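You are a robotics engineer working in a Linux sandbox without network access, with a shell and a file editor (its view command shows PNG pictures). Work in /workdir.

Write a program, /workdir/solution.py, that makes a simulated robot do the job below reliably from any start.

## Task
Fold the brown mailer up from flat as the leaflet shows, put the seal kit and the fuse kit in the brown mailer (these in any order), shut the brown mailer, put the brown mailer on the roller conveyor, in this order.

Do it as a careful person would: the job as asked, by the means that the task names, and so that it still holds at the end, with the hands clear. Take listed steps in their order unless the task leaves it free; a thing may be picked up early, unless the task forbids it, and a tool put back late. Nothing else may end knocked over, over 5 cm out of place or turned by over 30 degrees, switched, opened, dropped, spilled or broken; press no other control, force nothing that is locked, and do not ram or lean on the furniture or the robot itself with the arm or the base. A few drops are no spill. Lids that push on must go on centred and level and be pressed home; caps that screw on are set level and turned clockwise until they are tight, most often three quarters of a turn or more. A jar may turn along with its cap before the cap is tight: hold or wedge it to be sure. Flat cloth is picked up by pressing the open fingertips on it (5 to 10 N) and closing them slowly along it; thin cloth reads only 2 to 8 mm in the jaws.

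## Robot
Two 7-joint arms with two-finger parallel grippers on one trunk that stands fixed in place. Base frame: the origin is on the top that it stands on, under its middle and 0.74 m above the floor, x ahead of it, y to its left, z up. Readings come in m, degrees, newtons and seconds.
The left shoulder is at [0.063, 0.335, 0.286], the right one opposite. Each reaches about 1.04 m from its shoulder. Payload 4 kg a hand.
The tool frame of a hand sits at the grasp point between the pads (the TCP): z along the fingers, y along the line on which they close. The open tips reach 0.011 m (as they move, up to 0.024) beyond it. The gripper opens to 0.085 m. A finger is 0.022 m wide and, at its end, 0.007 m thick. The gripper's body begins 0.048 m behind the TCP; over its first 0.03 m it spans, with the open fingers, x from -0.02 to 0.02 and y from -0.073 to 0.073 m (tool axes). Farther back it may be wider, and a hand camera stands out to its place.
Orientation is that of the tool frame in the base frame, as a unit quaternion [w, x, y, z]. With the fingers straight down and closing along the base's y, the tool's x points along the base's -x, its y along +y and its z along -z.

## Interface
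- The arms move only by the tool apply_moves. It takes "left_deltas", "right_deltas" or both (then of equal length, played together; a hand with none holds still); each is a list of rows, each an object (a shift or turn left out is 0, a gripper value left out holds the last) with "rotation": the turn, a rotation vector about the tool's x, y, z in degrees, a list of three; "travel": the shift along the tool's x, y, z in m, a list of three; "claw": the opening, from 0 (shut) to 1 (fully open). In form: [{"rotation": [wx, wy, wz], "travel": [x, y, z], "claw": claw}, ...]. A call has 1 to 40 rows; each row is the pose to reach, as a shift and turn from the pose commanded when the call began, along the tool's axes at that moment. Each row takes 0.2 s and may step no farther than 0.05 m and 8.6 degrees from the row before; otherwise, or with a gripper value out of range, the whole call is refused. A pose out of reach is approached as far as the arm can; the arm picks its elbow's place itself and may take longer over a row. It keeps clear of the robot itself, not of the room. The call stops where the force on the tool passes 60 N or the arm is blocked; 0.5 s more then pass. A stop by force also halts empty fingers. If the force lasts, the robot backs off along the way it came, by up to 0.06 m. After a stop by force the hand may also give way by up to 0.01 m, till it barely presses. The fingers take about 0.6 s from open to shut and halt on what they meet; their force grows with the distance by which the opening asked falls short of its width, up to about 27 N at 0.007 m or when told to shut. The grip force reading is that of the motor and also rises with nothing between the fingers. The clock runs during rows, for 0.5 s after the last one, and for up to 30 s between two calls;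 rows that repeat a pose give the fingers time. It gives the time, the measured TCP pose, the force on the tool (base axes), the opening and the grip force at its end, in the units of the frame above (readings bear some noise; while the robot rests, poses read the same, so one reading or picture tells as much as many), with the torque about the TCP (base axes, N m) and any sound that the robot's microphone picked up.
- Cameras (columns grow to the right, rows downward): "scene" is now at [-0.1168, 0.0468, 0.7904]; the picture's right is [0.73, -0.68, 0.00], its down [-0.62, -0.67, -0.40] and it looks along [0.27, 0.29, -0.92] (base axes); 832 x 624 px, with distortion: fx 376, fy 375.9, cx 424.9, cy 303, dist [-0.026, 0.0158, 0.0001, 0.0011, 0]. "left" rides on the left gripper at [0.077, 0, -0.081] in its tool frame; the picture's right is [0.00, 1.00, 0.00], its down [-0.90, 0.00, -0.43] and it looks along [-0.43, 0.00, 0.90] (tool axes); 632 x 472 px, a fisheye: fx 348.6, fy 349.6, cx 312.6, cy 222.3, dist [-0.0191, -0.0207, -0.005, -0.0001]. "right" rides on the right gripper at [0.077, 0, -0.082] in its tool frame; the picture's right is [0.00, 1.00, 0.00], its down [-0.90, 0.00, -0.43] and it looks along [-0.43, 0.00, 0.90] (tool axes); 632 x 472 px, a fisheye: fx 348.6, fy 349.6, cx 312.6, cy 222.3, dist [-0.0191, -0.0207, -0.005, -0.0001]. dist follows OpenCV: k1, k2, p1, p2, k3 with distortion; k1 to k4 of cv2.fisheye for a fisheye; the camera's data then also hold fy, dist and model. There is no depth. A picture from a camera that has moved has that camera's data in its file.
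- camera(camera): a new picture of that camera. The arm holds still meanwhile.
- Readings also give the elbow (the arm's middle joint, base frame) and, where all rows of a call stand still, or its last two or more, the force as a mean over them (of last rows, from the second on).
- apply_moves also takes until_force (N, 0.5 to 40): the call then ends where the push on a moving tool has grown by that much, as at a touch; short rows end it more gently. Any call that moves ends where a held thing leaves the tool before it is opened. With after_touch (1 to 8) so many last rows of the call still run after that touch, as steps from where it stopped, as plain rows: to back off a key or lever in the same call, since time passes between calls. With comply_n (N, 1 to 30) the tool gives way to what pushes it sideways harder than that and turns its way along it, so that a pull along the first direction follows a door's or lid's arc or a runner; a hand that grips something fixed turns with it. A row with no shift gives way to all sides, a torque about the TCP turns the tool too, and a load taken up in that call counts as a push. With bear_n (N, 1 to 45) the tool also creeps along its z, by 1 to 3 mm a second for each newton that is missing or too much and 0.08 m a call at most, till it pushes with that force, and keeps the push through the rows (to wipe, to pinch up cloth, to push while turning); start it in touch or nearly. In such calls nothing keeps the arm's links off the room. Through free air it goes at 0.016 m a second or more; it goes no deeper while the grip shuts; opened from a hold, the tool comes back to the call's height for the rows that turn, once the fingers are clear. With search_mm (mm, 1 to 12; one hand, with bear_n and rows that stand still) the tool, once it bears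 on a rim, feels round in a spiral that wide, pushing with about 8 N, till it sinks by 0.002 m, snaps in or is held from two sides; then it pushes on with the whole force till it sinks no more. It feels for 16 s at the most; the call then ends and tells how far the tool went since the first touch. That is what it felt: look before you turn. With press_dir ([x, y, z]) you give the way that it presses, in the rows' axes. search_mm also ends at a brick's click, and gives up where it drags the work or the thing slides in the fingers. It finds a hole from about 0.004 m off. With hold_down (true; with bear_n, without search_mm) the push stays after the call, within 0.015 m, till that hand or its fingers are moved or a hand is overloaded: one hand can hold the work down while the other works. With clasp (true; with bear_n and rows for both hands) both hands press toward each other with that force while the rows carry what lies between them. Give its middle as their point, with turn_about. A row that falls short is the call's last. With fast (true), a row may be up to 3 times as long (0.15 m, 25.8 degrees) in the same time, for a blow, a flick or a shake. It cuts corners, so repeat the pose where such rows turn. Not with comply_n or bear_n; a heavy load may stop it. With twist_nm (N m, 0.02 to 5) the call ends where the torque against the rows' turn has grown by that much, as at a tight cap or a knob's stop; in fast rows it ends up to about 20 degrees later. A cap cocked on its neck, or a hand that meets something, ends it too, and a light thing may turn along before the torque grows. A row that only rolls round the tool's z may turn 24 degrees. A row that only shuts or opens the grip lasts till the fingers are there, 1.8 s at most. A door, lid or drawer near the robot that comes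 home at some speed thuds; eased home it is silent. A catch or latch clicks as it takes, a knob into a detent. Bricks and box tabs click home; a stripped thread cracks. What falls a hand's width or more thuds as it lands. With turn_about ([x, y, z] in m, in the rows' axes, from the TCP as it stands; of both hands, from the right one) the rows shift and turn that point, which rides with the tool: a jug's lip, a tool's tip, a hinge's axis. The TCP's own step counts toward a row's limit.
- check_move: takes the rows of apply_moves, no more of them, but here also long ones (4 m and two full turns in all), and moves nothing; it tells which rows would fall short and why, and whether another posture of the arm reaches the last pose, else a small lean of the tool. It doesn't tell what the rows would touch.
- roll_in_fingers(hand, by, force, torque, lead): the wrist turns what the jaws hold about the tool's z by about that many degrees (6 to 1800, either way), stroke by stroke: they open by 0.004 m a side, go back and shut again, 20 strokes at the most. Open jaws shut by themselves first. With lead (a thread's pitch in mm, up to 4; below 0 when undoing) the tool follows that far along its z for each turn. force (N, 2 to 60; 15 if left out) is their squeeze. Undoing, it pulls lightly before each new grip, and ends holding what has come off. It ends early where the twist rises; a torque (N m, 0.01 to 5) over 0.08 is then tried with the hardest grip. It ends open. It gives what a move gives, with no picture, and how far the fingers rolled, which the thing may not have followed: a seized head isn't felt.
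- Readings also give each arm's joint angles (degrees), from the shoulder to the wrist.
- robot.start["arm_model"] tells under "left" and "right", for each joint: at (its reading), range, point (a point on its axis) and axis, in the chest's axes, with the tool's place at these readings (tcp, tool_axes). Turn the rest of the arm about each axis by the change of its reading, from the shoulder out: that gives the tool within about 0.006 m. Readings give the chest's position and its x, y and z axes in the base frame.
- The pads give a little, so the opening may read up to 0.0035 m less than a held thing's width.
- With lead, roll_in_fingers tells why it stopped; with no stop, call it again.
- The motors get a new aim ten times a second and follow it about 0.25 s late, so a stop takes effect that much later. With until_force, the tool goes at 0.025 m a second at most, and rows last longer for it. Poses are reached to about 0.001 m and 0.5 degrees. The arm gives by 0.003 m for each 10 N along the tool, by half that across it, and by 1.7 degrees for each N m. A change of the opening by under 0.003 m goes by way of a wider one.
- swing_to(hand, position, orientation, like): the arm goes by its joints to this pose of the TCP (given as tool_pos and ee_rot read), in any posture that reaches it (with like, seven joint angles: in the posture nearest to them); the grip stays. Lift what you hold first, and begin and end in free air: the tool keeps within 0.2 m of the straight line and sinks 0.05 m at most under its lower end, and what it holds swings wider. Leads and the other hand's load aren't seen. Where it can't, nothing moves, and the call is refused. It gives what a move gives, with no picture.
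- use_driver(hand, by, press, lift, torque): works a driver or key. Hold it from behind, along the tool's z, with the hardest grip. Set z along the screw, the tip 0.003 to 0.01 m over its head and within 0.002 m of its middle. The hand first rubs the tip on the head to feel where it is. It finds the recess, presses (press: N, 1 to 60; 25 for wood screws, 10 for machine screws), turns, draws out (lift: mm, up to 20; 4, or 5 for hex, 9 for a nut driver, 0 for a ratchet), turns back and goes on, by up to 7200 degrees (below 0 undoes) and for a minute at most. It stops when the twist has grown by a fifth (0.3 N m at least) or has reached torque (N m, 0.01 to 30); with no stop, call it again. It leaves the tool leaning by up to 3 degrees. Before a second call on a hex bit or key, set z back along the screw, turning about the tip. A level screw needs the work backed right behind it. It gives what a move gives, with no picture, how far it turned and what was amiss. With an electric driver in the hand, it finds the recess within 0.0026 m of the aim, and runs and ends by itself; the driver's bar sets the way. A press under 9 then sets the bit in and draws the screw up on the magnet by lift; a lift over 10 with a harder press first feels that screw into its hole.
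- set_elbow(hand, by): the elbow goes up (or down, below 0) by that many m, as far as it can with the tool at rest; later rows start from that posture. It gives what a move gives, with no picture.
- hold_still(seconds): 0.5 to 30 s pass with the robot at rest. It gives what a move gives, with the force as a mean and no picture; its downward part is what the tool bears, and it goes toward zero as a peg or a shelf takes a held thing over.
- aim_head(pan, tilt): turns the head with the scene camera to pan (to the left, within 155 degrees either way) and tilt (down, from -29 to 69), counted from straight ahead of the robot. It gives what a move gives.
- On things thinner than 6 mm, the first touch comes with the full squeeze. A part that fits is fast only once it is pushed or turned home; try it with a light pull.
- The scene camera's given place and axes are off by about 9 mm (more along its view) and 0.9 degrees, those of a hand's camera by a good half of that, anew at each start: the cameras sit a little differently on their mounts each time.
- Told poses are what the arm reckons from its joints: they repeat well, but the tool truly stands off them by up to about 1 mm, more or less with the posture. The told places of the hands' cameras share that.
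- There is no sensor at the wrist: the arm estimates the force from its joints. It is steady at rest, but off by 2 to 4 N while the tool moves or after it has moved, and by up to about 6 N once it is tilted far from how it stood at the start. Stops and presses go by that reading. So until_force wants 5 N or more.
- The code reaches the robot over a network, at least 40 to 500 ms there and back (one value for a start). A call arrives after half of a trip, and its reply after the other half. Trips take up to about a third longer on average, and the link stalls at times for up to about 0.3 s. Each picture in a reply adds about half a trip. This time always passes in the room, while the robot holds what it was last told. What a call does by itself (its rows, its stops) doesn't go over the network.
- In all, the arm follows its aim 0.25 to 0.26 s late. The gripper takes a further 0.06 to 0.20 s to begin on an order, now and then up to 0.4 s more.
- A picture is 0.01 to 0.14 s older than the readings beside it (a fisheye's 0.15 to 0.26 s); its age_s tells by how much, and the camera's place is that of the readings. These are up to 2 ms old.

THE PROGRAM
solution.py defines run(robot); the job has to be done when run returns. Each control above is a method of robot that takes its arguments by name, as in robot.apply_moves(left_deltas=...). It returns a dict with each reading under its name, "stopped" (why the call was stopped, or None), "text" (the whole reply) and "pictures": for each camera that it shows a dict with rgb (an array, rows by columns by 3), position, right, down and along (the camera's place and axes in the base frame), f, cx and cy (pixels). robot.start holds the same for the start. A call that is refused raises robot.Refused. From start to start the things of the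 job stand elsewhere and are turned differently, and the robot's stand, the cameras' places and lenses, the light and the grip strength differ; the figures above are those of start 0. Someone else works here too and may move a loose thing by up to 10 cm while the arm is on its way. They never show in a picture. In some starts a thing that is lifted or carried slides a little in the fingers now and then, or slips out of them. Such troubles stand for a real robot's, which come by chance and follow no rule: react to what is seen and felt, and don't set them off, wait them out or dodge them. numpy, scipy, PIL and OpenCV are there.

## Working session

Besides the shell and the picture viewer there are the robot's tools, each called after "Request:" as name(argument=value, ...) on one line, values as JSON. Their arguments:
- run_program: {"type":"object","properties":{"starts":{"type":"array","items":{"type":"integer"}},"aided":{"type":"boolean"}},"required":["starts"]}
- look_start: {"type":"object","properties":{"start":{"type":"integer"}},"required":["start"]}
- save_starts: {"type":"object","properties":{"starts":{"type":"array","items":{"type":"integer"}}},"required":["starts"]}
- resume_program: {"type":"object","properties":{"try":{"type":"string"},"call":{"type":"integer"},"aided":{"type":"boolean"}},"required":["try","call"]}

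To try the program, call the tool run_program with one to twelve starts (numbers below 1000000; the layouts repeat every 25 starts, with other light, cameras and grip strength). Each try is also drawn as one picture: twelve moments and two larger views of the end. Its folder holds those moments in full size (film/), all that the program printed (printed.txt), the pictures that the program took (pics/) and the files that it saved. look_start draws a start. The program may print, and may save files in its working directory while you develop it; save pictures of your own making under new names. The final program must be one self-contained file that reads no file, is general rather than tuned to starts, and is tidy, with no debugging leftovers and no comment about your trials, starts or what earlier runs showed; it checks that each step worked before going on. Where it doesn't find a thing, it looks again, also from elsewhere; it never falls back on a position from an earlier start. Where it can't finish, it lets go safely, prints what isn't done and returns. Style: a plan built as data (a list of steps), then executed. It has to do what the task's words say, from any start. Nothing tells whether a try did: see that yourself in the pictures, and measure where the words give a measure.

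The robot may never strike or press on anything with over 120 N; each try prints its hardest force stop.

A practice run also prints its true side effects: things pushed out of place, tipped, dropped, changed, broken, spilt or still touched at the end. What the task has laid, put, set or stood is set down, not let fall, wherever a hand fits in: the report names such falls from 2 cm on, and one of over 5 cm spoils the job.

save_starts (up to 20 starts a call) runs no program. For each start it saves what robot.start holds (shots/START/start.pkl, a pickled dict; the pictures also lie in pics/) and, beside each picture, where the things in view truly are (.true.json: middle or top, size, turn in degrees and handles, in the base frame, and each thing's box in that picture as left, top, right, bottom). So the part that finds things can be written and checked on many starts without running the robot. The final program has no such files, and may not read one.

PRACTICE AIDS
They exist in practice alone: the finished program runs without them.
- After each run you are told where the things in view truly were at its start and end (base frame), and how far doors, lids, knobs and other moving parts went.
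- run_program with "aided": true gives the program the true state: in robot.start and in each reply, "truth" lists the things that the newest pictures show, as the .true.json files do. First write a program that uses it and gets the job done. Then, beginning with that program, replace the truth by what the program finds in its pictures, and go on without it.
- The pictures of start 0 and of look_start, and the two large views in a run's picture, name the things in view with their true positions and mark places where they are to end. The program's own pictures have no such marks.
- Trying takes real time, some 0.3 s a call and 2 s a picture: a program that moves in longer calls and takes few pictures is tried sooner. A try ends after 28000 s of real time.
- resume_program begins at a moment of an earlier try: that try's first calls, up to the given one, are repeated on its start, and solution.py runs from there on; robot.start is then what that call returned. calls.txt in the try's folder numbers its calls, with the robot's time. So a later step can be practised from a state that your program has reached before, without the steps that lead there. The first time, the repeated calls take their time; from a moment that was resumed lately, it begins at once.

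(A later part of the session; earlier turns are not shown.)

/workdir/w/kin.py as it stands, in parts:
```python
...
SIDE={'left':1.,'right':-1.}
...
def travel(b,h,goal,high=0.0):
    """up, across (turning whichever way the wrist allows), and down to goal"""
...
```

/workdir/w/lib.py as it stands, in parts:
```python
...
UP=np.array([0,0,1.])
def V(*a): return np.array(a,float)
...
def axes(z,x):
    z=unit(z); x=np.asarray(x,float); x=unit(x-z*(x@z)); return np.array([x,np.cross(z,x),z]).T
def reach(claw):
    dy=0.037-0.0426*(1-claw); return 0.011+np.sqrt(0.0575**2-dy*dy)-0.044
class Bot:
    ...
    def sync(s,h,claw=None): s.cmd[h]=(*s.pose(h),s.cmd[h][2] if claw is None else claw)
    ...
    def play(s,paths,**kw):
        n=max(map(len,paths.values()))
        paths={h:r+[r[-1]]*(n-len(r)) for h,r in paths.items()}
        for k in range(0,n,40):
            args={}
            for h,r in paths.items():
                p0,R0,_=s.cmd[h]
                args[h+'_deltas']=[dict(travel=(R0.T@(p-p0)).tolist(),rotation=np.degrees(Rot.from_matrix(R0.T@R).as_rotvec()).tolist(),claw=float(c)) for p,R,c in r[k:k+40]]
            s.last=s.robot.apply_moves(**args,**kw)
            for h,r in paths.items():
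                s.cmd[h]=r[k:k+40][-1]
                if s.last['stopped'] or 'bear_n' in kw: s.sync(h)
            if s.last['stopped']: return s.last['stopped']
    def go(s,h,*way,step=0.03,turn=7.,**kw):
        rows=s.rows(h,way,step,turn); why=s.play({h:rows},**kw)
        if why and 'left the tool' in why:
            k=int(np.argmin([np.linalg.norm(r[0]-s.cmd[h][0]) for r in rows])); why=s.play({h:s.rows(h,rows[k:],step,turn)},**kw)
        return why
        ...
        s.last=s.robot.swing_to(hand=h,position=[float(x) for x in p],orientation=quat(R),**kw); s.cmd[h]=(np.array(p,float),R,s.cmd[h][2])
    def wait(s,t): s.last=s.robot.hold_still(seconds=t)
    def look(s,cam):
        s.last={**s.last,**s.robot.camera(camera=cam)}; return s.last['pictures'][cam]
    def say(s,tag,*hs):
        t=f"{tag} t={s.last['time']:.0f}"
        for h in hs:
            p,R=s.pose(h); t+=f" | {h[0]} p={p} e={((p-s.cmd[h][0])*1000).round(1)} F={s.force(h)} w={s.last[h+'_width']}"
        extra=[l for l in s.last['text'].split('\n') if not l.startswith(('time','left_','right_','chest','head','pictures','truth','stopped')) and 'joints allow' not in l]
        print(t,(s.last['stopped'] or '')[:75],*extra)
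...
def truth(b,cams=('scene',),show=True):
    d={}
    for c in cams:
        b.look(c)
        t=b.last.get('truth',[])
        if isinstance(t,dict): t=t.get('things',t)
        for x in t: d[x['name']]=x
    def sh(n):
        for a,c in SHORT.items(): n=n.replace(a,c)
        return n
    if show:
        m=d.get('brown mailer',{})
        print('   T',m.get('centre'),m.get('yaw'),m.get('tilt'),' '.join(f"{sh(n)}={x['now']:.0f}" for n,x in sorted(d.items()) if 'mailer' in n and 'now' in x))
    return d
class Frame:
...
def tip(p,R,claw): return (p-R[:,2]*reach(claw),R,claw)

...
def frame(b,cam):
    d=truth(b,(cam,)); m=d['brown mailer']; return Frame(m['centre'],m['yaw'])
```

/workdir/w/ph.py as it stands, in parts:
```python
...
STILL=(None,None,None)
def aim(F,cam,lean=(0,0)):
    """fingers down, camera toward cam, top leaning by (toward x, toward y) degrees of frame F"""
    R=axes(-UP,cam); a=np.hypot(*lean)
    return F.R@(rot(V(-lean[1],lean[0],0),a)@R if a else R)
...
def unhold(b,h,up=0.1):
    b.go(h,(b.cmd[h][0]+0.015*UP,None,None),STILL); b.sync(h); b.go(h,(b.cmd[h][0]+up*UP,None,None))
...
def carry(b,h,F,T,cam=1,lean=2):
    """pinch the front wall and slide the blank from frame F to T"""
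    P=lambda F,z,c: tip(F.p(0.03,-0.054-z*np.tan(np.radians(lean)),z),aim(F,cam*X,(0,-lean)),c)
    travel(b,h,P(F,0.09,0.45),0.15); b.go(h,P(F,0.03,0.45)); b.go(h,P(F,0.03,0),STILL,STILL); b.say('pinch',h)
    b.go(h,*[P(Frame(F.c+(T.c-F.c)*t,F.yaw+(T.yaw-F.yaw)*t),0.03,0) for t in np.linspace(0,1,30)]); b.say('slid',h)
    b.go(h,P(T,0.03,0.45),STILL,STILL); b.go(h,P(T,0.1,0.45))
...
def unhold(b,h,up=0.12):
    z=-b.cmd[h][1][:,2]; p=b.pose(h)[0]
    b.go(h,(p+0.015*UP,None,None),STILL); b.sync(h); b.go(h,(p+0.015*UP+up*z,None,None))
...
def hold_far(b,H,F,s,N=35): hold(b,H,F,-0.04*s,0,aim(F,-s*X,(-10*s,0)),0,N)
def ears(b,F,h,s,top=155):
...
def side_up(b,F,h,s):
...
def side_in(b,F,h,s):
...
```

View /workdir/start0/pics/000_scene.png

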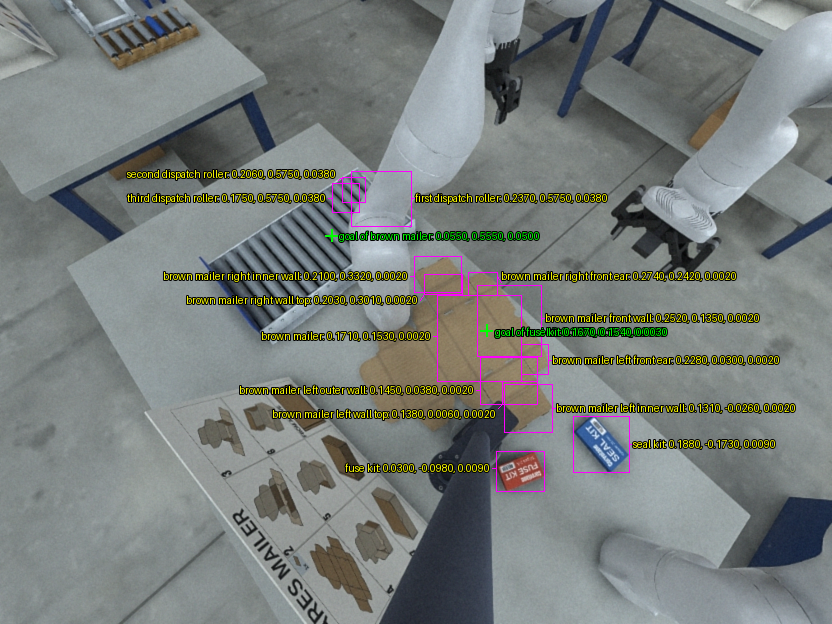

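```bash
cd /workdir; python3 - <<'E'
import re
s=open('w/lib.py').read()
s=s.replace("""            s.last=s.robot.apply_moves(**args,**kw)
""","""            s.last=s.robot.apply_moves(**args,**kw); s.odd()
""")
s=s.replace("""    def wait(s,t): s.last=s.robot.hold_still(seconds=t)
""","""    def odd(s):
        known=('stopped','text','time','tool_pos','ee_rot','force','torque','width','joint angles','elbow','chest','head pan','pictures','truth','joints allow','still pressing')
        for k,v in s.last.items():
            if not any(w in k for w in known): print('  ODD',round(s.last['time']),k,v)
        for l in s.last['text'].split('\\n'):
            if any(w in l.lower() for w in ('click','heard','sound','thud')): print('  SND',round(s.last['time']),l)
    def wait(s,t): s.last=s.robot.hold_still(seconds=t); s.odd()
""")
open('w/lib.py','w').write(s)
E
cat > w/e1.py <<'E'
def park(b,h): travel(b,h,(V(0.42,0.35*SIDE[h],0.3),axes(-UP,X),0),0.3)
def run(robot):
    b=Bot(robot); F=Frame((0.261,0.079),-45)
    side_in(b,F,'right',1); park(b,'right'); unhold(b,'left'); park(b,'left')
    T=Frame((0.26,-0.08),-135)
    carry(b,'right',F,Frame((0.26,0),-90)); park(b,'right')
    carry(b,'left',Frame((0.26,0),-90),T,cam=-1); truth(b,('left',)); park(b,'left')
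    F=frame(b,'scene')
    hold_far(b,'right',F,-1); ears(b,F,'left',-1); side_up(b,F,'left',-1); side_in(b,F,'left',-1)
E
cat w/mk; w/mk
```

```text
cd /workdir; cat w/lib.py w/kin.py w/ph.py w/e1.py > solution.py; python3 -m py_compile solution.py
```

Request:
resume_program(try="022_start22", call=84, aided=true)

```text
start 22: the program ran to its end; ended at 417 s after 93 calls; force stops 0; side effects: none; picture: runs/026_start22/film.png
truly, at the start (base frame, m): brown mailer middle [0.217, 0.152, 0.002], turned 112.0 degrees; seal kit middle [0.292, -0.174, 0.009], turned -92.0 degrees; brown mailer inside top [0.214, 0.15, 0.003], turned 112.0 degrees; fuse kit middle [0.153, -0.103, 0.009], turned -75.0 degrees; roller conveyor top [0.135, 0.575, 0.05], turned 90.0 degrees; brown mailer left front ear middle [0.334, 0.081, 0.002], turned to -0.0 degrees (shut 90.0, open 0.0); brown mailer left wall top middle [0.273, 0.012, 0.002], turned to 0.0 degrees (shut 90.0, open 0.0); brown mailer left inner wall middle [0.285, -0.018, 0.002], turned to 0.0 degrees (shut 90.0, open 0.0); brown mailer left outer wall middle [0.261, 0.042, 0.002], turned to -0.0 degrees (shut 90.0, open 0.0); brown mailer front wall middle [0.295, 0.183, 0.002], turned to 0.0 degrees (shut 90.0, open 0.0); first dispatch roller middle [0.337, 0.575, 0.038], turned to 0.0 degrees (shut 0.0, open 360.0); second dispatch roller middle [0.306, 0.575, 0.038], turned to 0.0 degrees (shut 0.0, open 360.0); third dispatch roller middle [0.275, 0.575, 0.038], turned to 0.0 degrees (shut 0.0, open 360.0); brown mailer left back ear middle [0.181, 0.02, 0.002], turned to 0.0 degrees (shut 90.0, open 0.0); fourth dispatch roller middle [0.244, 0.575, 0.038], turned to 0.0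 degrees (shut 0.0, open 360.0); fifth dispatch roller middle [0.213, 0.575, 0.038], turned to 0.0 degrees (shut 0.0, open 360.0)
truly, at the end (base frame, m): brown mailer middle [0.231, -0.162, 0.003], turned -151.0 degrees; brown mailer inside top [0.233, -0.166, 0.004], turned -151.0 degrees; fuse kit middle [0.091, -0.128, 0.009], turned -88.0 degrees; roller conveyor top [0.135, 0.575, 0.05], turned 90.0 degrees; brown mailer front wall middle [0.202, -0.111, 0.032], turned to 79.1 degrees (shut 90.0, open 0.0); brown mailer left front ear middle [0.291, -0.051, 0.03], turned to -21.9 degrees (shut 90.0, open 0.0); brown mailer right front ear middle [0.138, -0.174, 0.035], turned to 86.9 degrees (shut 90.0, open 0.0); brown mailer back wall middle [0.259, -0.213, 0.031], turned to 83.2 degrees (shut 90.0, open 0.0); brown mailer right inner wall middle [0.147, -0.211, 0.062], turned to 63.7 degrees (shut 90.0, open 0.0); brown mailer right back ear middle [0.172, -0.235, 0.033], turned to 86.1 degrees (shut 90.0, open 0.0); brown mailer lid middle [0.281, -0.251, 0.094], turned to -41.5 degrees (shut 90.0, open 0.0); brown mailer left outer wall middle [0.334, -0.104, 0.003], turned to 0.7 degrees (shut 90.0, open 0.0); brown mailer right outer wall middle [0.138, -0.215, 0.025], turned to 50.2 degrees (shut 90.0, open 0.0); brown mailer right wall top middle [0.122, -0.225, 0.051], turned to 51.2 degrees (shut 90.0, open 0.0); brown mailer left back ear middle [0.357, -0.173, 0.027], turned to -35.8 degrees (shut 90.0, open 0.0); brown mailer left wall top middle [0.362, -0.088, 0.003], turned to 0.0 degrees (shut 90.0, open 0.0)
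truly, parts that move: brown mailer left front ear turns from 90 (shut) to 0 (open) degrees: -0 at the start, -27.3 to -0 on the way, -21.9 at the end; brown mailer left wall top turns from 90 (shut) to 0 (open) degrees: 0 at the start, 0 to 0 on the way, 0 at the end; brown mailer left inner wall turns from 90 (shut) to 0 (open) degrees: 0 at the start, 0 to 0 on the way, 0 at the end; brown mailer left outer wall turns from 90 (shut) to 0 (open) degrees: -0 at the start, -0 to 6.9 on the way, 0.7 at the end; brown mailer front wall turns from 90 (shut) to 0 (open) degrees: 0 at the start, 0 to 89.5 on the way, 79.1 at the end; first dispatch roller turns from 0 (shut) to 360 (open) degrees: 0 at the start, 0 to 0 on the way, 0 at the end; second dispatch roller turns from 0 (shut) to 360 (open) degrees: 0 at the start, 0 to 0 on the way, 0 at the end; third dispatch roller turns from 0 (shut) to 360 (open) degrees: 0 at the start, 0 to 0 on the way, 0 at the end
38 LFe=-22 Li=-0 Lo=0 Lt=-0 lid=-41 RBe=86 RFe=87 Ri=64 Ro=50
   T [0.239, -0.145, 0.002] -152.0 0 B=80 F=85 LFe=-22 Li=-0 Lo=0 Lt=-0 lid=-41 RBe=86 RFe=87 Ri=64 Ro=50 Rt=51
ledge t=376 | l p=[0.42   0.073  0.0269] e=[-0.1  0.  -0. ] F=[ 0.4 -0.4  1.1] w=0.0468 
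fold t=387 | l p=[ 0.3151 -0.0248  0.084 ] e=[-0.1 -0.   0.5] F=[-1.2  0.   0.9] w=0.0468 
   T [0.239, -0.145, 0.002] -152.0 0 B=80 F=85 LFe=-22 Li=-0 Lo=0 Lt=-0 lid=-41 RBe=86 RFe=87 Ri=64 Ro=50 Rt=51
   T [0.239, -0.145, 0.002] -152.0 0 B=80 F=85 LBe=-38 LFe=-22 Lo=0 lid=-41 RBe=86 RFe=87 Ri=64 Rw=0 Ro=50 Rt=51
   T [0.239, -0.145, 0.002] -152.0 0 B=80 F=85 LFe=-22 Li=-0 Lo=0 Lt=-0 lid=-41 RBe=86 RFe=87 Ri=64 Ro=50 Rt=51
   T [0.24, -0.144, 0.011] -152.0 5 B=81 F=86 LFe=-21 Li=-0 Lo=5 Lt=-0 lid=-41 RBe=86 RFe=87 Ri=64 Ro=50 Rt=51
   T [0.238, -0.152, 0.012] -150.0 7 B=83 F=89 LFe=-20 Li=-0 Lo=7 Lt=-0 lid=-41 RBe=86 RFe=87 Ri=64 Ro=50 Rt=51
0.015 0.024 [-8.4146  1.0607 26.4   ] 0.0449 6.9
 t=407 | l p=[ 0.319  -0.0274  0.0519] e=[ 5.6 -0.8 13. ] F=[ 6.7  5.2 26.4] w=0.0449 
   T [0.238, -0.153, 0.012] -150.0 6 B=83 F=89 LFe=-20 Li=-0 Lo=7 Lt=-0 lid=-41 RBe=86 RFe=87 Ri=64 Ro=50 Rt=51
0.016 0.016 [-2.3335  1.6263 21.8   ] 0.0445 6.5
 t=408 | l p=[ 0.3187 -0.0271  0.0519] e=[ 2.5 -3.3 11.6] F=[ 2.8  0.5 21.8] w=0.0445 
   T [0.238, -0.153, 0.012] -150.0 6 B=83 F=88 LFe=-20 Li=-0 Lo=6 Lt=-0 lid=-41 RBe=86 RFe=87 Ri=64 Ro=50 Rt=51
0.017 0.008 [-0.0707  0.0707 21.5   ] 0.041 7.1
 t=410 | l p=[ 0.32   -0.0242  0.0512] e=[ 1.  -3.2  9.7] F=[ 0.1  0.  21.5] w=0.041 
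   T [0.237, -0.153, 0.011] -150.0 6 B=83 F=87 LFe=-20 Li=-0 Lo=6 Lt=-0 lid=-41 RBe=86 RFe=87 Ri=64 Ro=50 Rt=51
0.018 0 [-0.2828  0.4243 12.9   ] 0.0246 16.4
 t=411 | l p=[ 0.3201 -0.0219  0.0487] e=[ 0.2 -1.8  6.2] F=[ 0.5 -0.1 12.9] w=0.0246 
   T [0.237, -0.153, 0.009] -151.0 5 B=83 F=84 LFe=-20 Li=-0 Lo=5 Lt=-0 lid=-42 RBe=86 RFe=87 Ri=64 Ro=50 Rt=51
0.02 0 [-0.7778  1.3435  9.    ] 0.0246 16.4
 t=412 | l p=[ 0.32   -0.0218  0.0488] e=[ 0.1 -1.7  4.3] F=[ 1.5 -0.4  9. ] w=0.0246 
   T [0.237, -0.153, 0.009] -151.0 4 B=83 F=84 LFe=-20 Li=-0 Lo=4 Lt=-0 lid=-42 RBe=86 RFe=87 Ri=64 Ro=50 Rt=51
0.023 0 [-2.1213  0.9899  3.2   ] 0.0246 16.6
 t=414 | l p=[ 0.3193 -0.0202  0.0485] e=[-0.6 -0.1  1. ] F=[2.2 0.8 3.2] w=0.0246 
   T [0.237, -0.152, 0.006] -151.0 3 B=83 F=81 LFe=-20 Li=-0 Lo=3 Lt=-0 lid=-42 RBe=86 RFe=87 Ri=64 Ro=50 Rt=51
   T [0.231, -0.162, 0.003] -151.0 1 B=83 F=79 LBe=-36 LFe=-22 Lo=1 Lt=0 lid=-42 RBe=86 RFe=87 Ri=64 Ro=50 Rt=51
```

```bash
cd /workdir; head -36 runs/026_start22/printed.txt | cut -c1-200
```

```text
   T [0.261, 0.079, 0.002] -45.0 0 B=85 F=86 LBe=-41 LFe=-27 Lo=0 RBe=89 RFe=89 Ri=5 Rw=0 Ro=84 Rt=76
   T [0.261, 0.079, 0.002] -45.0 0 B=86 F=86 LBe=-41 LFe=-27 Lo=0 RBe=90 RFe=90 Ri=40 Rw=0 Ro=90 Rt=99
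   T [0.261, 0.078, 0.002] -45.0 0 B=86 F=86 LBe=-41 LFe=-27 Lo=0 Lt=-0 RBe=90 RFe=90 Ri=55 Ro=90 Rt=99
0.015 0.024 [ 2.2627 -0.4243  0.3   ] 0.0257 3.5
 t=251 | r p=[0.3159 0.0241 0.0383] e=[ 1.5 -1.5 -0.6] F=[ 1.3 -1.9  0.3] w=0.0257 
   T [0.261, 0.078, 0.002] -45.0 0 B=86 F=86 LBe=-41 LFe=-27 Lo=0 Lt=-0 RBe=89 RFe=89 Ri=63 Ro=89 Rt=98
0.016 0.016 [ 2.4749 -0.7778  1.5   ] 0.0203 11.2
 t=253 | r p=[0.318  0.0222 0.0398] e=[ 0.8 -0.6 -0.5] F=[ 1.2 -2.3  1.5] w=0.0203 
   T [0.261, 0.078, 0.002] -45.0 0 B=86 F=86 LBe=-41 LFe=-27 Lo=0 RBe=89 RFe=89 Ri=85 Rw=0 Ro=89 Rt=82
0.017 0.008 [0.3536 1.0607 1.9   ] 0.0129 13.3
 t=254 | r p=[0.3205 0.0198 0.0412] e=[ 0.5 -0.2 -0.3] F=[1.  0.5 1.9] w=0.0129 
   T [0.261, 0.078, 0.002] -45.0 0 B=86 F=86 LBe=-41 LFe=-27 Lo=0 RBe=90 RFe=90 Ri=106 Rw=0 Ro=90 Rt=70
0.018 0 [ 3.3234  0.0707 -2.8   ] 0.0094 27.3
 t=256 | r p=[0.3215 0.0187 0.0411] e=[ 0.6 -0.4 -1.4] F=[ 2.4 -2.3 -2.8] w=0.0094 
   T [0.261, 0.078, 0.002] -45.0 0 B=86 F=86 LBe=-41 LFe=-27 Lo=0 RBe=90 RFe=90 Ri=110 Rw=0 Ro=90 Rt=70
0.02 0 [ 0.9899  2.4042 -6.    ] 0.0094 27.9
 t=257 | r p=[0.3212 0.0185 0.0413] e=[ 0.3 -0.6 -3.2] F=[ 2.4  1.  -6. ] w=0.0094 
   T [0.261, 0.078, 0.002] -45.0 0 B=86 F=86 LBe=-41 LFe=-27 Lo=0 RBe=90 RFe=90 Ri=110 Rw=0 Ro=90 Rt=70
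0.023 0 [ 2.1213 -1.9799 -7.1   ] 0.0094 27.9
 t=258 | r p=[0.3211 0.0185 0.0435] e=[ 0.2 -0.6 -4. ] F=[ 0.1 -2.9 -7.1] w=0.0094 
   T [0.261, 0.078, 0.003] -45.0 1 B=86 F=86 LBe=-41 LFe=-27 Lo=1 RBe=90 RFe=90 Ri=110 Rw=0 Ro=90 Rt=70
   T [0.261, 0.078, 0.002] -45.0 0 B=86 F=86 LBe=-41 LFe=-27 Lo=1 Lt=-0 RFe=90 Ri=109 Rw=0 Ro=90 Rt=70
travel excess right 154
pinch t=284 | r p=[0.2428 0.0181 0.0534] e=[ 0.1 -0.2 -0.8] F=[ 0.2 -0.2  0. ] w=0.0027 
slid t=291 | r p=[ 0.204  -0.0301  0.0534] e=[-0.1 -0.1 -0.8] F=[1.2 0.6 0.1] w=0.0027 
pinch t=304 | l p=[ 0.2049 -0.03    0.0539] e=[ 0.8  0.  -0.3] F=[1.3 0.7 0.2] w=0.0027 
slid t=311 | l p=[ 0.1996 -0.0617  0.0541] e=[ 0.3 -0.  -0.1] F=[1.  0.2 0.6] w=0.0027 
   T [0.26, -0.08, 0.002] -135.0 0 B=82 F=88 LFe=-27 Lo=1 lid=-41 RBe=86 RFe=87 Ri=64 Rw=0 Ro=52 Rt=51
   T [0.26, -0.08, 0.002] -135.0 0 B=82 Lw=0 lid=-41 RBe=86 Ri=64 Rw=0 Rt=51 tuck=1
  ODD 327 right hand out of reach, approached as far as the arm can row 1 (row 1: joint 1, 4 at its end (1 is at the shoulder); short by 0.009 m and 0.0 degrees)
  ODD 329 right hand out of reach, approached as far as the arm can row 5 (row 5: joint 1, 4 at its end (1 is at the shoulder); short by 0.004 m and 0.0 degrees)
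  ODD 330 right hand out of reach, approached as far as the arm can row 1 (row 1: joint 1, 4 at its end (1 is at the shoulder); short by 0.0 m and 0.0 degrees)
hold t=330 | r p=[ 0.2212 -0.1182  0.1069] e=[0. 0. 0.] F=[0.4 1.1 0.2] w=0.0  right hand out of reach, approached as far as the arm can: row 1 (row 1: joint 1, 4 at its end (1 is at the shoulder); sh
ear t=345 | l p=[ 0.2948 -0.0101  0.0263] e=[ 1.  -0.1  0.2] F=[0.2 2.8 1.7] w=0.0 
   T [0.238, -0.146, 0.002] -150.0 0 B=80 F=85 LFe=-23 Li=-0 Lo=0 Lt=-0 lid=-41 RBe=86 RFe=87 Ri=64 Ro=51 Rt=51
ear t=358 | l p=[ 0.3302 -0.0467  0.0264] e=[ 0.2 -0.5  0.3] F=[0.6 0.4 1.2] w=0.0 
```

View /workdir/runs/026_start22/film.png

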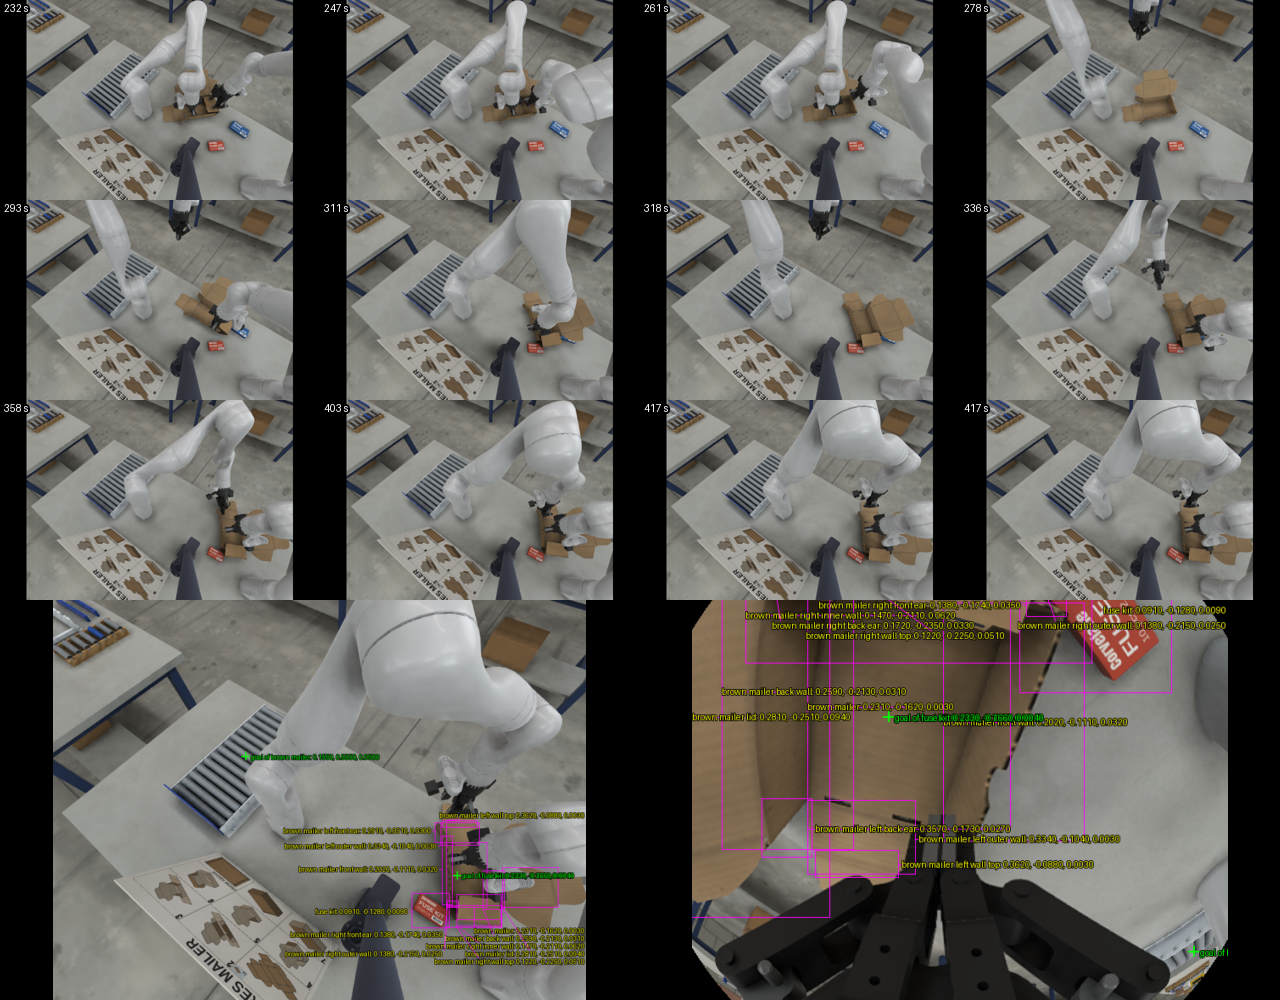

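```bash
cd /workdir; ls runs/026_start22/film runs/025_start22/pics runs/026_start22/pics | head -80 | tr '\n' ' '; python3 - <<'E'
from PIL import Image
import glob
fs=sorted(glob.glob('runs/026_start22/film/*.png'))
W=Image.new('RGB',(1500,1000))
for j,k in enumerate((2,3,4,5)):
    im=Image.open(fs[k]); print(im.size)
    W.paste(im.crop((330,170,705,420)).resize((750,500),Image.LANCZOS),((j%2)*750,(j//2)*500))
W.save('w/a.png')
E
```

```text
runs/025_start22/pics: 137_right.json 137_right.png 139_right.json 139_right.png 141_right.json 141_right.png 143_right.json 143_right.png 145_right.json 145_right.png 147_right.json 147_right.png  runs/026_start22/film: 00_232s.png 01_247s.png 02_261s.png 03_278s.png 04_293s.png 05_311s.png 06_318s.png 07_336s.png 08_358s.png 09_403s.png 10_417s.png 11_417s.png  runs/026_start22/pics: 113_right.json 113_right.png 116_right.json 116_right.png 118_right.json 118_right.png 120_right.json 120_right.png 122_right.json 122_right.png 124_right.json 124_right.png 126_right.json 126_right.png 128_right.json 128_right.png 130_right.json 130_right.png 134_right.json 134_right.png 135_scene.json 135_scene.png 156_left.json 156_left.png 158_scene.json 158_scene.png 167_left.json 167_left.png 172_left.json 172_left.png 174_left.json 174_left.png 186_left.json 186_left.png 188_left.json 188_left.png 191_left.json 191_left.png 194_left.json 194_left.png 196_left.json 196_left.png 198_left.json 198_left.png 200_left.json 200_left.png 202_left.json 202_left.png 204_left.json 204_left.png 206_left.json (640, 400)
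(640, 400)
(640, 400)
(640, 400)
```

View /workdir/w/a.png

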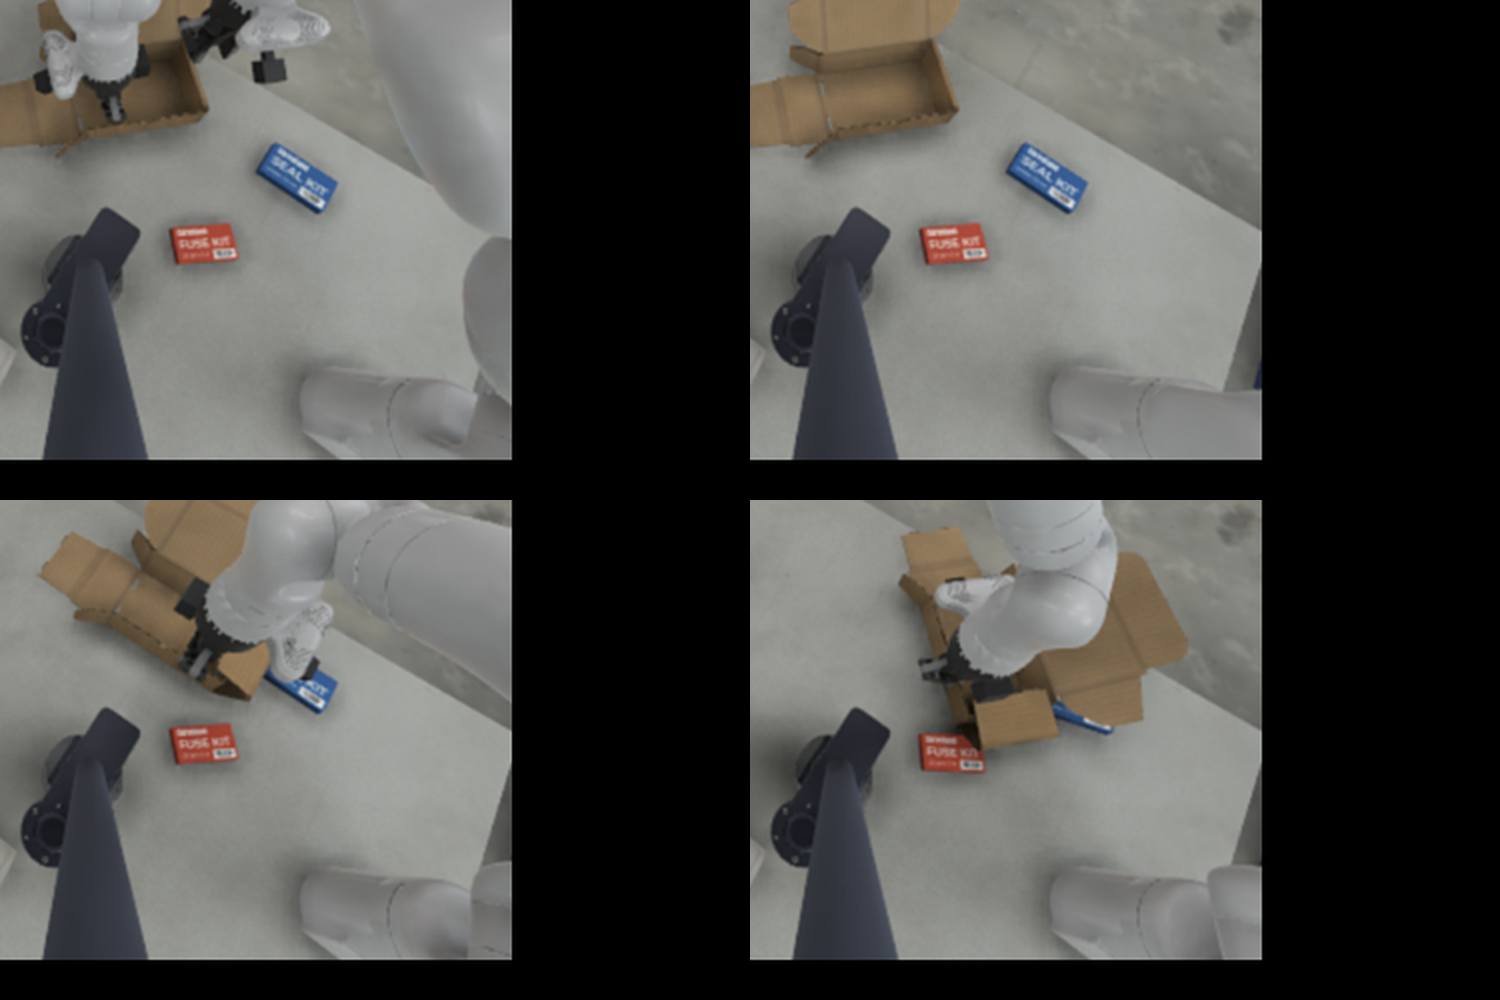

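```bash
cd /workdir; python3 - <<'E'
from PIL import Image
W=Image.new('RGB',(1500,1120))
for j,f in enumerate(['runs/026_start22/pics/120_right.png','runs/026_start22/pics/128_right.png','runs/025_start22/pics/145_right.png','runs/025_start22/pics/147_right.png']):
    im=Image.open(f)
    W.paste(im.crop((130,130,505,410)).resize((750,560),Image.LANCZOS),((j%2)*750,(j//2)*560))
W.save('w/a.png')
E
```

```text
(no output)
```

View /workdir/w/a.png

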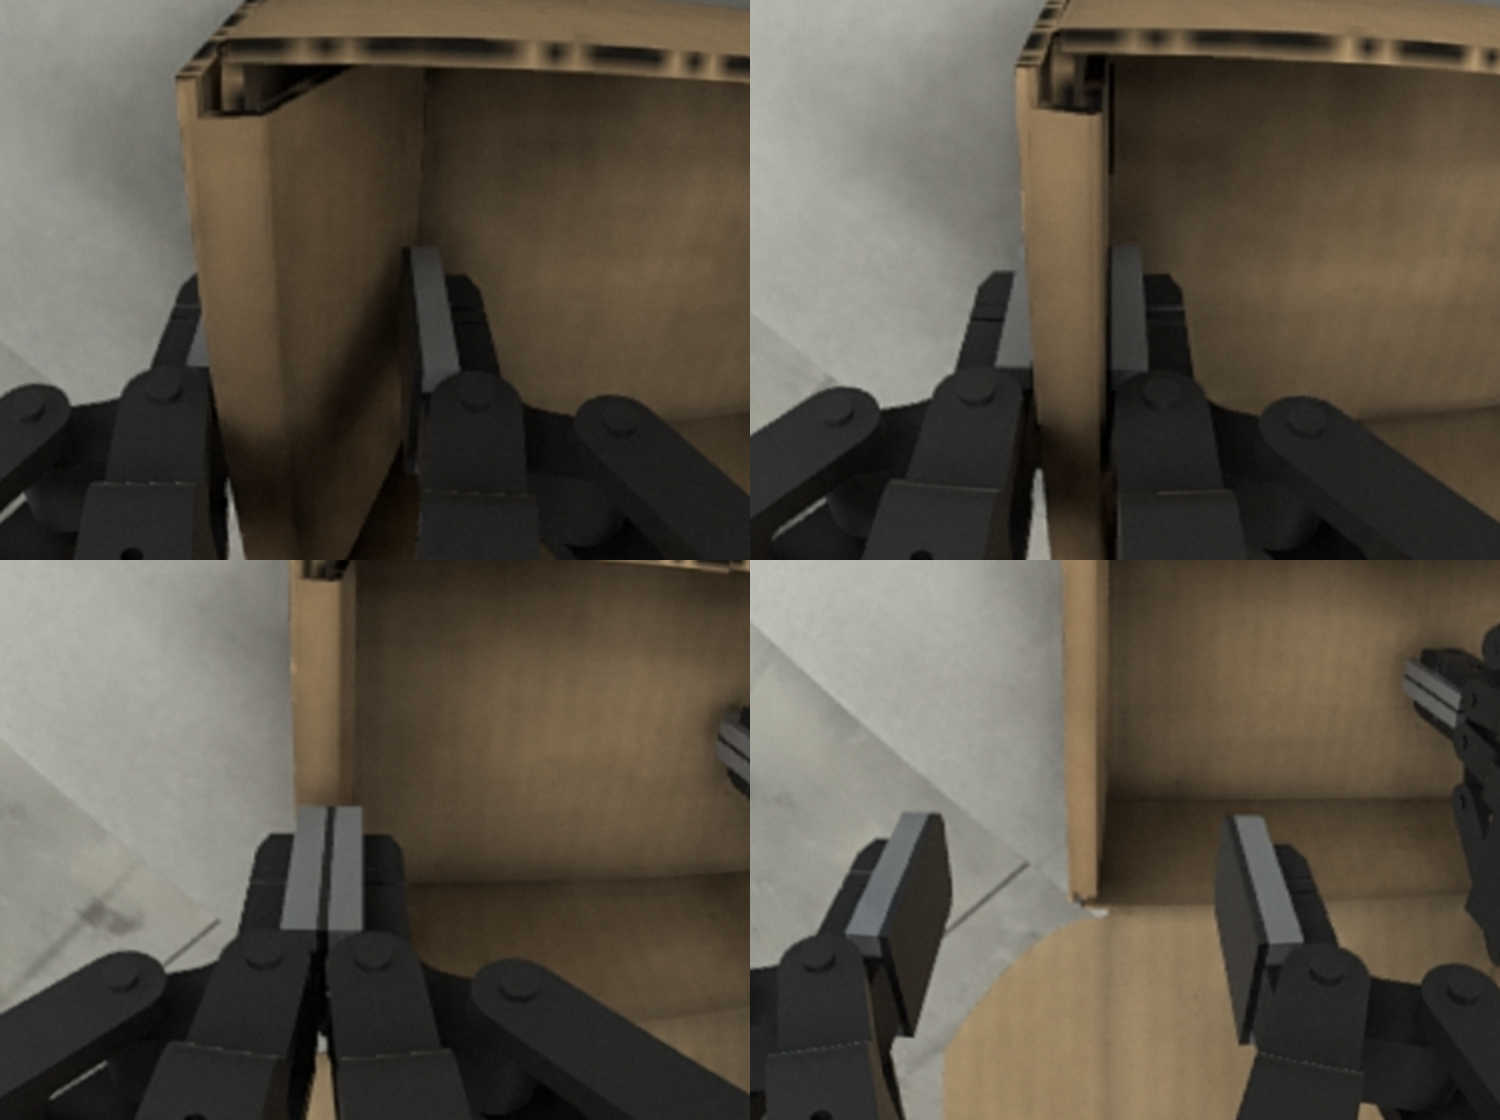

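```bash
cd /workdir; sed -n 84,106p runs/026_start22/calls.txt | tr '\n' ';'
cat > w/e1.py <<'E'
def run(robot):
    b=Bot(robot); F=Frame((0.261,0.078),-45); h='right'; s=1
    R=aim(F,-Y); b.sync(h,0.)
    for z,w in ((0.017,0),(0.015,0),(0.013,0),(0.011,0),(0.009,0)):
        b.go(h,(F.p(s*0.0847,0,z+reach(0.11)),R,w/0.085),STILL,STILL,step=0.002); b.say(str(z),h); truth(b,(h,))
    p=F.p(s*0.0847,0,0.012)
    b.go(h,tip(p,R,0.4),STILL,STILL); b.go(h,tip(p+0.1*UP,R,0.4)); truth(b,(h,'scene'))
E
w/mk
```

```text
84 235.9 s apply_moves;85 239.5 s apply_moves;86 243.5 s apply_moves;87 243.6 s camera;88 247.2 s apply_moves;89 247.3 s camera;90 249.3 s apply_moves;91 249.4 s camera;92 250.7 s apply_moves;93 250.7 s camera;94 252.7 s apply_moves;95 252.8 s camera;96 254.2 s apply_moves;97 254.3 s camera;98 255.5 s apply_moves;99 255.6 s camera;100 256.9 s apply_moves;101 256.9 s camera;102 258.2 s apply_moves;103 258.2 s camera;104 259.5 s apply_moves;105 261.0 s apply_moves;106 261.1 s camera;
```

Request:
resume_program(try="024_start22", call=98, aided=true)

```text
start 22: the program ran to its end; ended at 266 s after 14 calls; force stops 0; side effects: mailer is still touched; picture: runs/027_start22/film.png
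truly, at the start (base frame, m): brown mailer middle [0.217, 0.152, 0.002], turned 112.0 degrees; seal kit middle [0.292, -0.174, 0.009], turned -92.0 degrees; brown mailer inside top [0.214, 0.15, 0.003], turned 112.0 degrees; fuse kit middle [0.153, -0.103, 0.009], turned -75.0 degrees; roller conveyor top [0.135, 0.575, 0.05], turned 90.0 degrees; brown mailer left front ear middle [0.334, 0.081, 0.002], turned to -0.0 degrees (shut 90.0, open 0.0); brown mailer left wall top middle [0.273, 0.012, 0.002], turned to 0.0 degrees (shut 90.0, open 0.0); brown mailer left inner wall middle [0.285, -0.018, 0.002], turned to 0.0 degrees (shut 90.0, open 0.0); brown mailer left outer wall middle [0.261, 0.042, 0.002], turned to -0.0 degrees (shut 90.0, open 0.0); brown mailer front wall middle [0.295, 0.183, 0.002], turned to 0.0 degrees (shut 90.0, open 0.0); first dispatch roller middle [0.337, 0.575, 0.038], turned to 0.0 degrees (shut 0.0, open 360.0); second dispatch roller middle [0.306, 0.575, 0.038], turned to 0.0 degrees (shut 0.0, open 360.0); third dispatch roller middle [0.275, 0.575, 0.038], turned to 0.0 degrees (shut 0.0, open 360.0); brown mailer left back ear middle [0.181, 0.02, 0.002], turned to 0.0 degrees (shut 90.0, open 0.0); fourth dispatch roller middle [0.244, 0.575, 0.038], turned to 0.0 degrees (shut 0.0, open 360.0); fifth dispatch roller middle [0.213, 0.575, 0.038], turned to 0.0 degrees (shut 0.0, open 360.0)
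truly, at the end (base frame, m): brown mailer middle [0.261, 0.078, 0.002], turned -45.0 degrees; seal kit middle [0.292, -0.174, 0.009], turned -92.0 degrees; brown mailer inside top [0.264, 0.081, 0.003], turned -45.0 degrees; fuse kit middle [0.134, -0.109, 0.009], turned -49.0 degrees; roller conveyor top [0.135, 0.575, 0.05], turned 90.0 degrees; brown mailer front wall middle [0.222, 0.039, 0.031], turned to 86.1 degrees (shut 90.0, open 0.0); brown mailer back wall middle [0.301, 0.118, 0.031], turned to 86.4 degrees (shut 90.0, open 0.0); brown mailer right wall top middle [0.321, 0.018, 0.061], turned to 76.3 degrees (shut 90.0, open 0.0); brown mailer left outer wall middle [0.178, 0.162, 0.002], turned to 0.1 degrees (shut 90.0, open 0.0); brown mailer left front ear middle [0.139, 0.106, 0.029], turned to -27.3 degrees (shut 90.0, open 0.0); brown mailer left back ear middle [0.239, 0.202, 0.029], turned to -40.6 degrees (shut 90.0, open 0.0); brown mailer right inner wall middle [0.319, 0.021, 0.033], turned to 102.8 degrees (shut 90.0, open 0.0); brown mailer right lid wing middle [0.398, 0.075, 0.098], turned to 0.0 degrees (shut 90.0, open 0.0); brown mailer right outer wall middle [0.324, 0.016, 0.031], turned to 89.7 degrees (shut 90.0, open 0.0); brown mailer right front ear middle [0.299, -0.005, 0.031], turned to 89.5 degrees (shut 90.0, open 0.0); brown mailer right back ear middle [0.344, 0.041, 0.031], turned to 89.5 degrees (shut 90.0, open 0.0)
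truly, parts that move: brown mailer left front ear turns from 90 (shut) to 0 (open) degrees: -0 at the start, -27.3 to -0 on the way, -27.3 at the end; brown mailer left wall top turns from 90 (shut) to 0 (open) degrees: 0 at the start, 0 to 0 on the way, -0 at the end; brown mailer left inner wall turns from 90 (shut) to 0 (open) degrees: 0 at the start, 0 to 0 on the way, 0 at the end; brown mailer left outer wall turns from 90 (shut) to 0 (open) degrees: -0 at the start, -0 to 0.1 on the way, 0.1 at the end; brown mailer front wall turns from 90 (shut) to 0 (open) degrees: 0 at the start, 0 to 86.1 on the way, 86.1 at the end; first dispatch roller turns from 0 (shut) to 360 (open) degrees: 0 at the start, 0 to 0 on the way, 0 at the end; second dispatch roller turns from 0 (shut) to 360 (open) degrees: 0 at the start, 0 to 0 on the way, 0 at the end; third dispatch roller turns from 0 (shut) to 360 (open) degrees: 0 at the start, 0 to 0 on the way, 0 at the end
0.017 t=257 | r p=[0.3215 0.0186 0.0412] e=[ 0.6  0.5 -0.3] F=[ 2.7 -0.6 -5.2] w=0.0094 
   T [0.261, 0.078, 0.002] -45.0 0 B=86 F=86 LBe=-41 LFe=-27 Lo=0 RBe=90 RFe=90 Ri=110 Rw=0 Ro=90 Rt=70
0.015 t=259 | r p=[0.3215 0.0187 0.0412] e=[0.6 0.6 1.7] F=[ 0.9 -3.   0.5] w=0.0094 
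   T [0.261, 0.078, 0.002] -45.0 0 B=86 F=86 LBe=-41 LFe=-27 Lo=0 RBe=90 RFe=90 Ri=110 Rw=0 Ro=90 Rt=70
0.013 t=260 | r p=[0.3214 0.0186 0.0411] e=[0.5 0.5 3.6] F=[ 1.  -2.   3.9] w=0.0094 
   T [0.261, 0.078, 0.002] -45.0 0 B=86 F=86 LBe=-41 LFe=-27 Lo=0 RBe=90 RFe=90 Ri=110 Rw=0 Ro=90 Rt=70
0.011 t=262 | r p=[0.3215 0.0187 0.0411] e=[0.6 0.6 5.6] F=[-1.4 -5.8  9.4] w=0.0094 
   T [0.261, 0.078, 0.002] -45.0 0 B=86 F=86 LBe=-41 LFe=-27 Lo=0 RBe=90 RFe=90 Ri=109 Rw=0 Ro=90 Rt=71
0.009 t=263 | r p=[0.3215 0.0187 0.041 ] e=[0.6 0.6 7.5] F=[-1.  -5.7 16. ] w=0.0094 
   T [0.261, 0.078, 0.002] -45.0 0 B=86 F=86 LBe=-41 LFe=-27 Lo=0 RBe=90 RFe=90 Ri=109 Rw=0 Ro=90 Rt=71
   T [0.261, 0.078, 0.002] -45.0 0 B=86 F=86 LBe=-41 LFe=-27 Lo=0 RBe=90 RFe=90 Ri=103 Rw=0 Ro=90 Rt=76
```

```bash
cd /workdir; tail -3 runs/027_start22/calls.txt; sed -i 's/{x\[.now.\]:.0f}/{x["now"]:.1f}/' w/lib.py; python3 - <<'E'
s=open('/workdir/w/lib.py').read()
s=s.replace("""f"{sh(n)}={x["now"]:.1f}" for""","""f"{sh(n)}={round(x['now'],1):g}" for""").replace("if 'mailer' in n and 'now' in x))","if 'mailer' in n and 'now' in x and abs(x['now'])>0.5))")
open('/workdir/w/lib.py','w').write(s)
E
cat > w/e1.py <<'E'
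def run(robot):
    b=Bot(robot); F=Frame((0.261,0.078),-45); h='right'; s=1
    R=aim(F,-Y)
    b.go(h,tip(F.p(0.078,0,0.09),R,0),STILL,STILL)
    for z in (0.063,0.059,0.055,0.051):
        b.go(h,tip(F.p(0.078,0,z),R,0),STILL,STILL,step=0.004); b.say('top'+str(z),h); truth(b,(h,))
    b.go(h,tip(F.p(0.078,0,0.09),R,0)); truth(b,(h,))
    b.go(h,tip(F.p(0.0847,0,0.09),R,0.35),tip(F.p(0.0847,0,0.03),R,0.35))
    for z,w in ((0.03,0.008),(0.024,0.008),(0.018,0.008),(0.012,0.008)):
        b.go(h,(F.p(s*0.0847,0,z+reach(0.11)),R,w/0.085),STILL,STILL,step=0.002); b.say('slide'+str(z),h); truth(b,(h,))
    p=F.p(s*0.0847,0,0.012)
    b.go(h,tip(p,R,0.4),STILL,STILL); b.go(h,tip(p+0.08*UP,R,0.4)); truth(b,(h,))
    R=aim(F,X,(0,-20))
    b.go(h,tip(F.p(0.06,-0.09,0.1),R,0),tip(F.p(0.06,-0.08,0.045),R,0))
    for y in (-0.064,-0.061,-0.058,-0.055):
        b.go(h,tip(F.p(0.06,y,0.045),R,0),STILL,STILL,step=0.002); b.say('push'+str(y),h); truth(b,(h,))
    b.go(h,tip(F.p(0.06,-0.08,0.045),R,0),tip(F.p(0.06,-0.09,0.1),R,0)); truth(b,(h,))
E
w/mk
```

```text
110 266.0 s apply_moves
111 266.1 s camera
112 266.2 s camera
```

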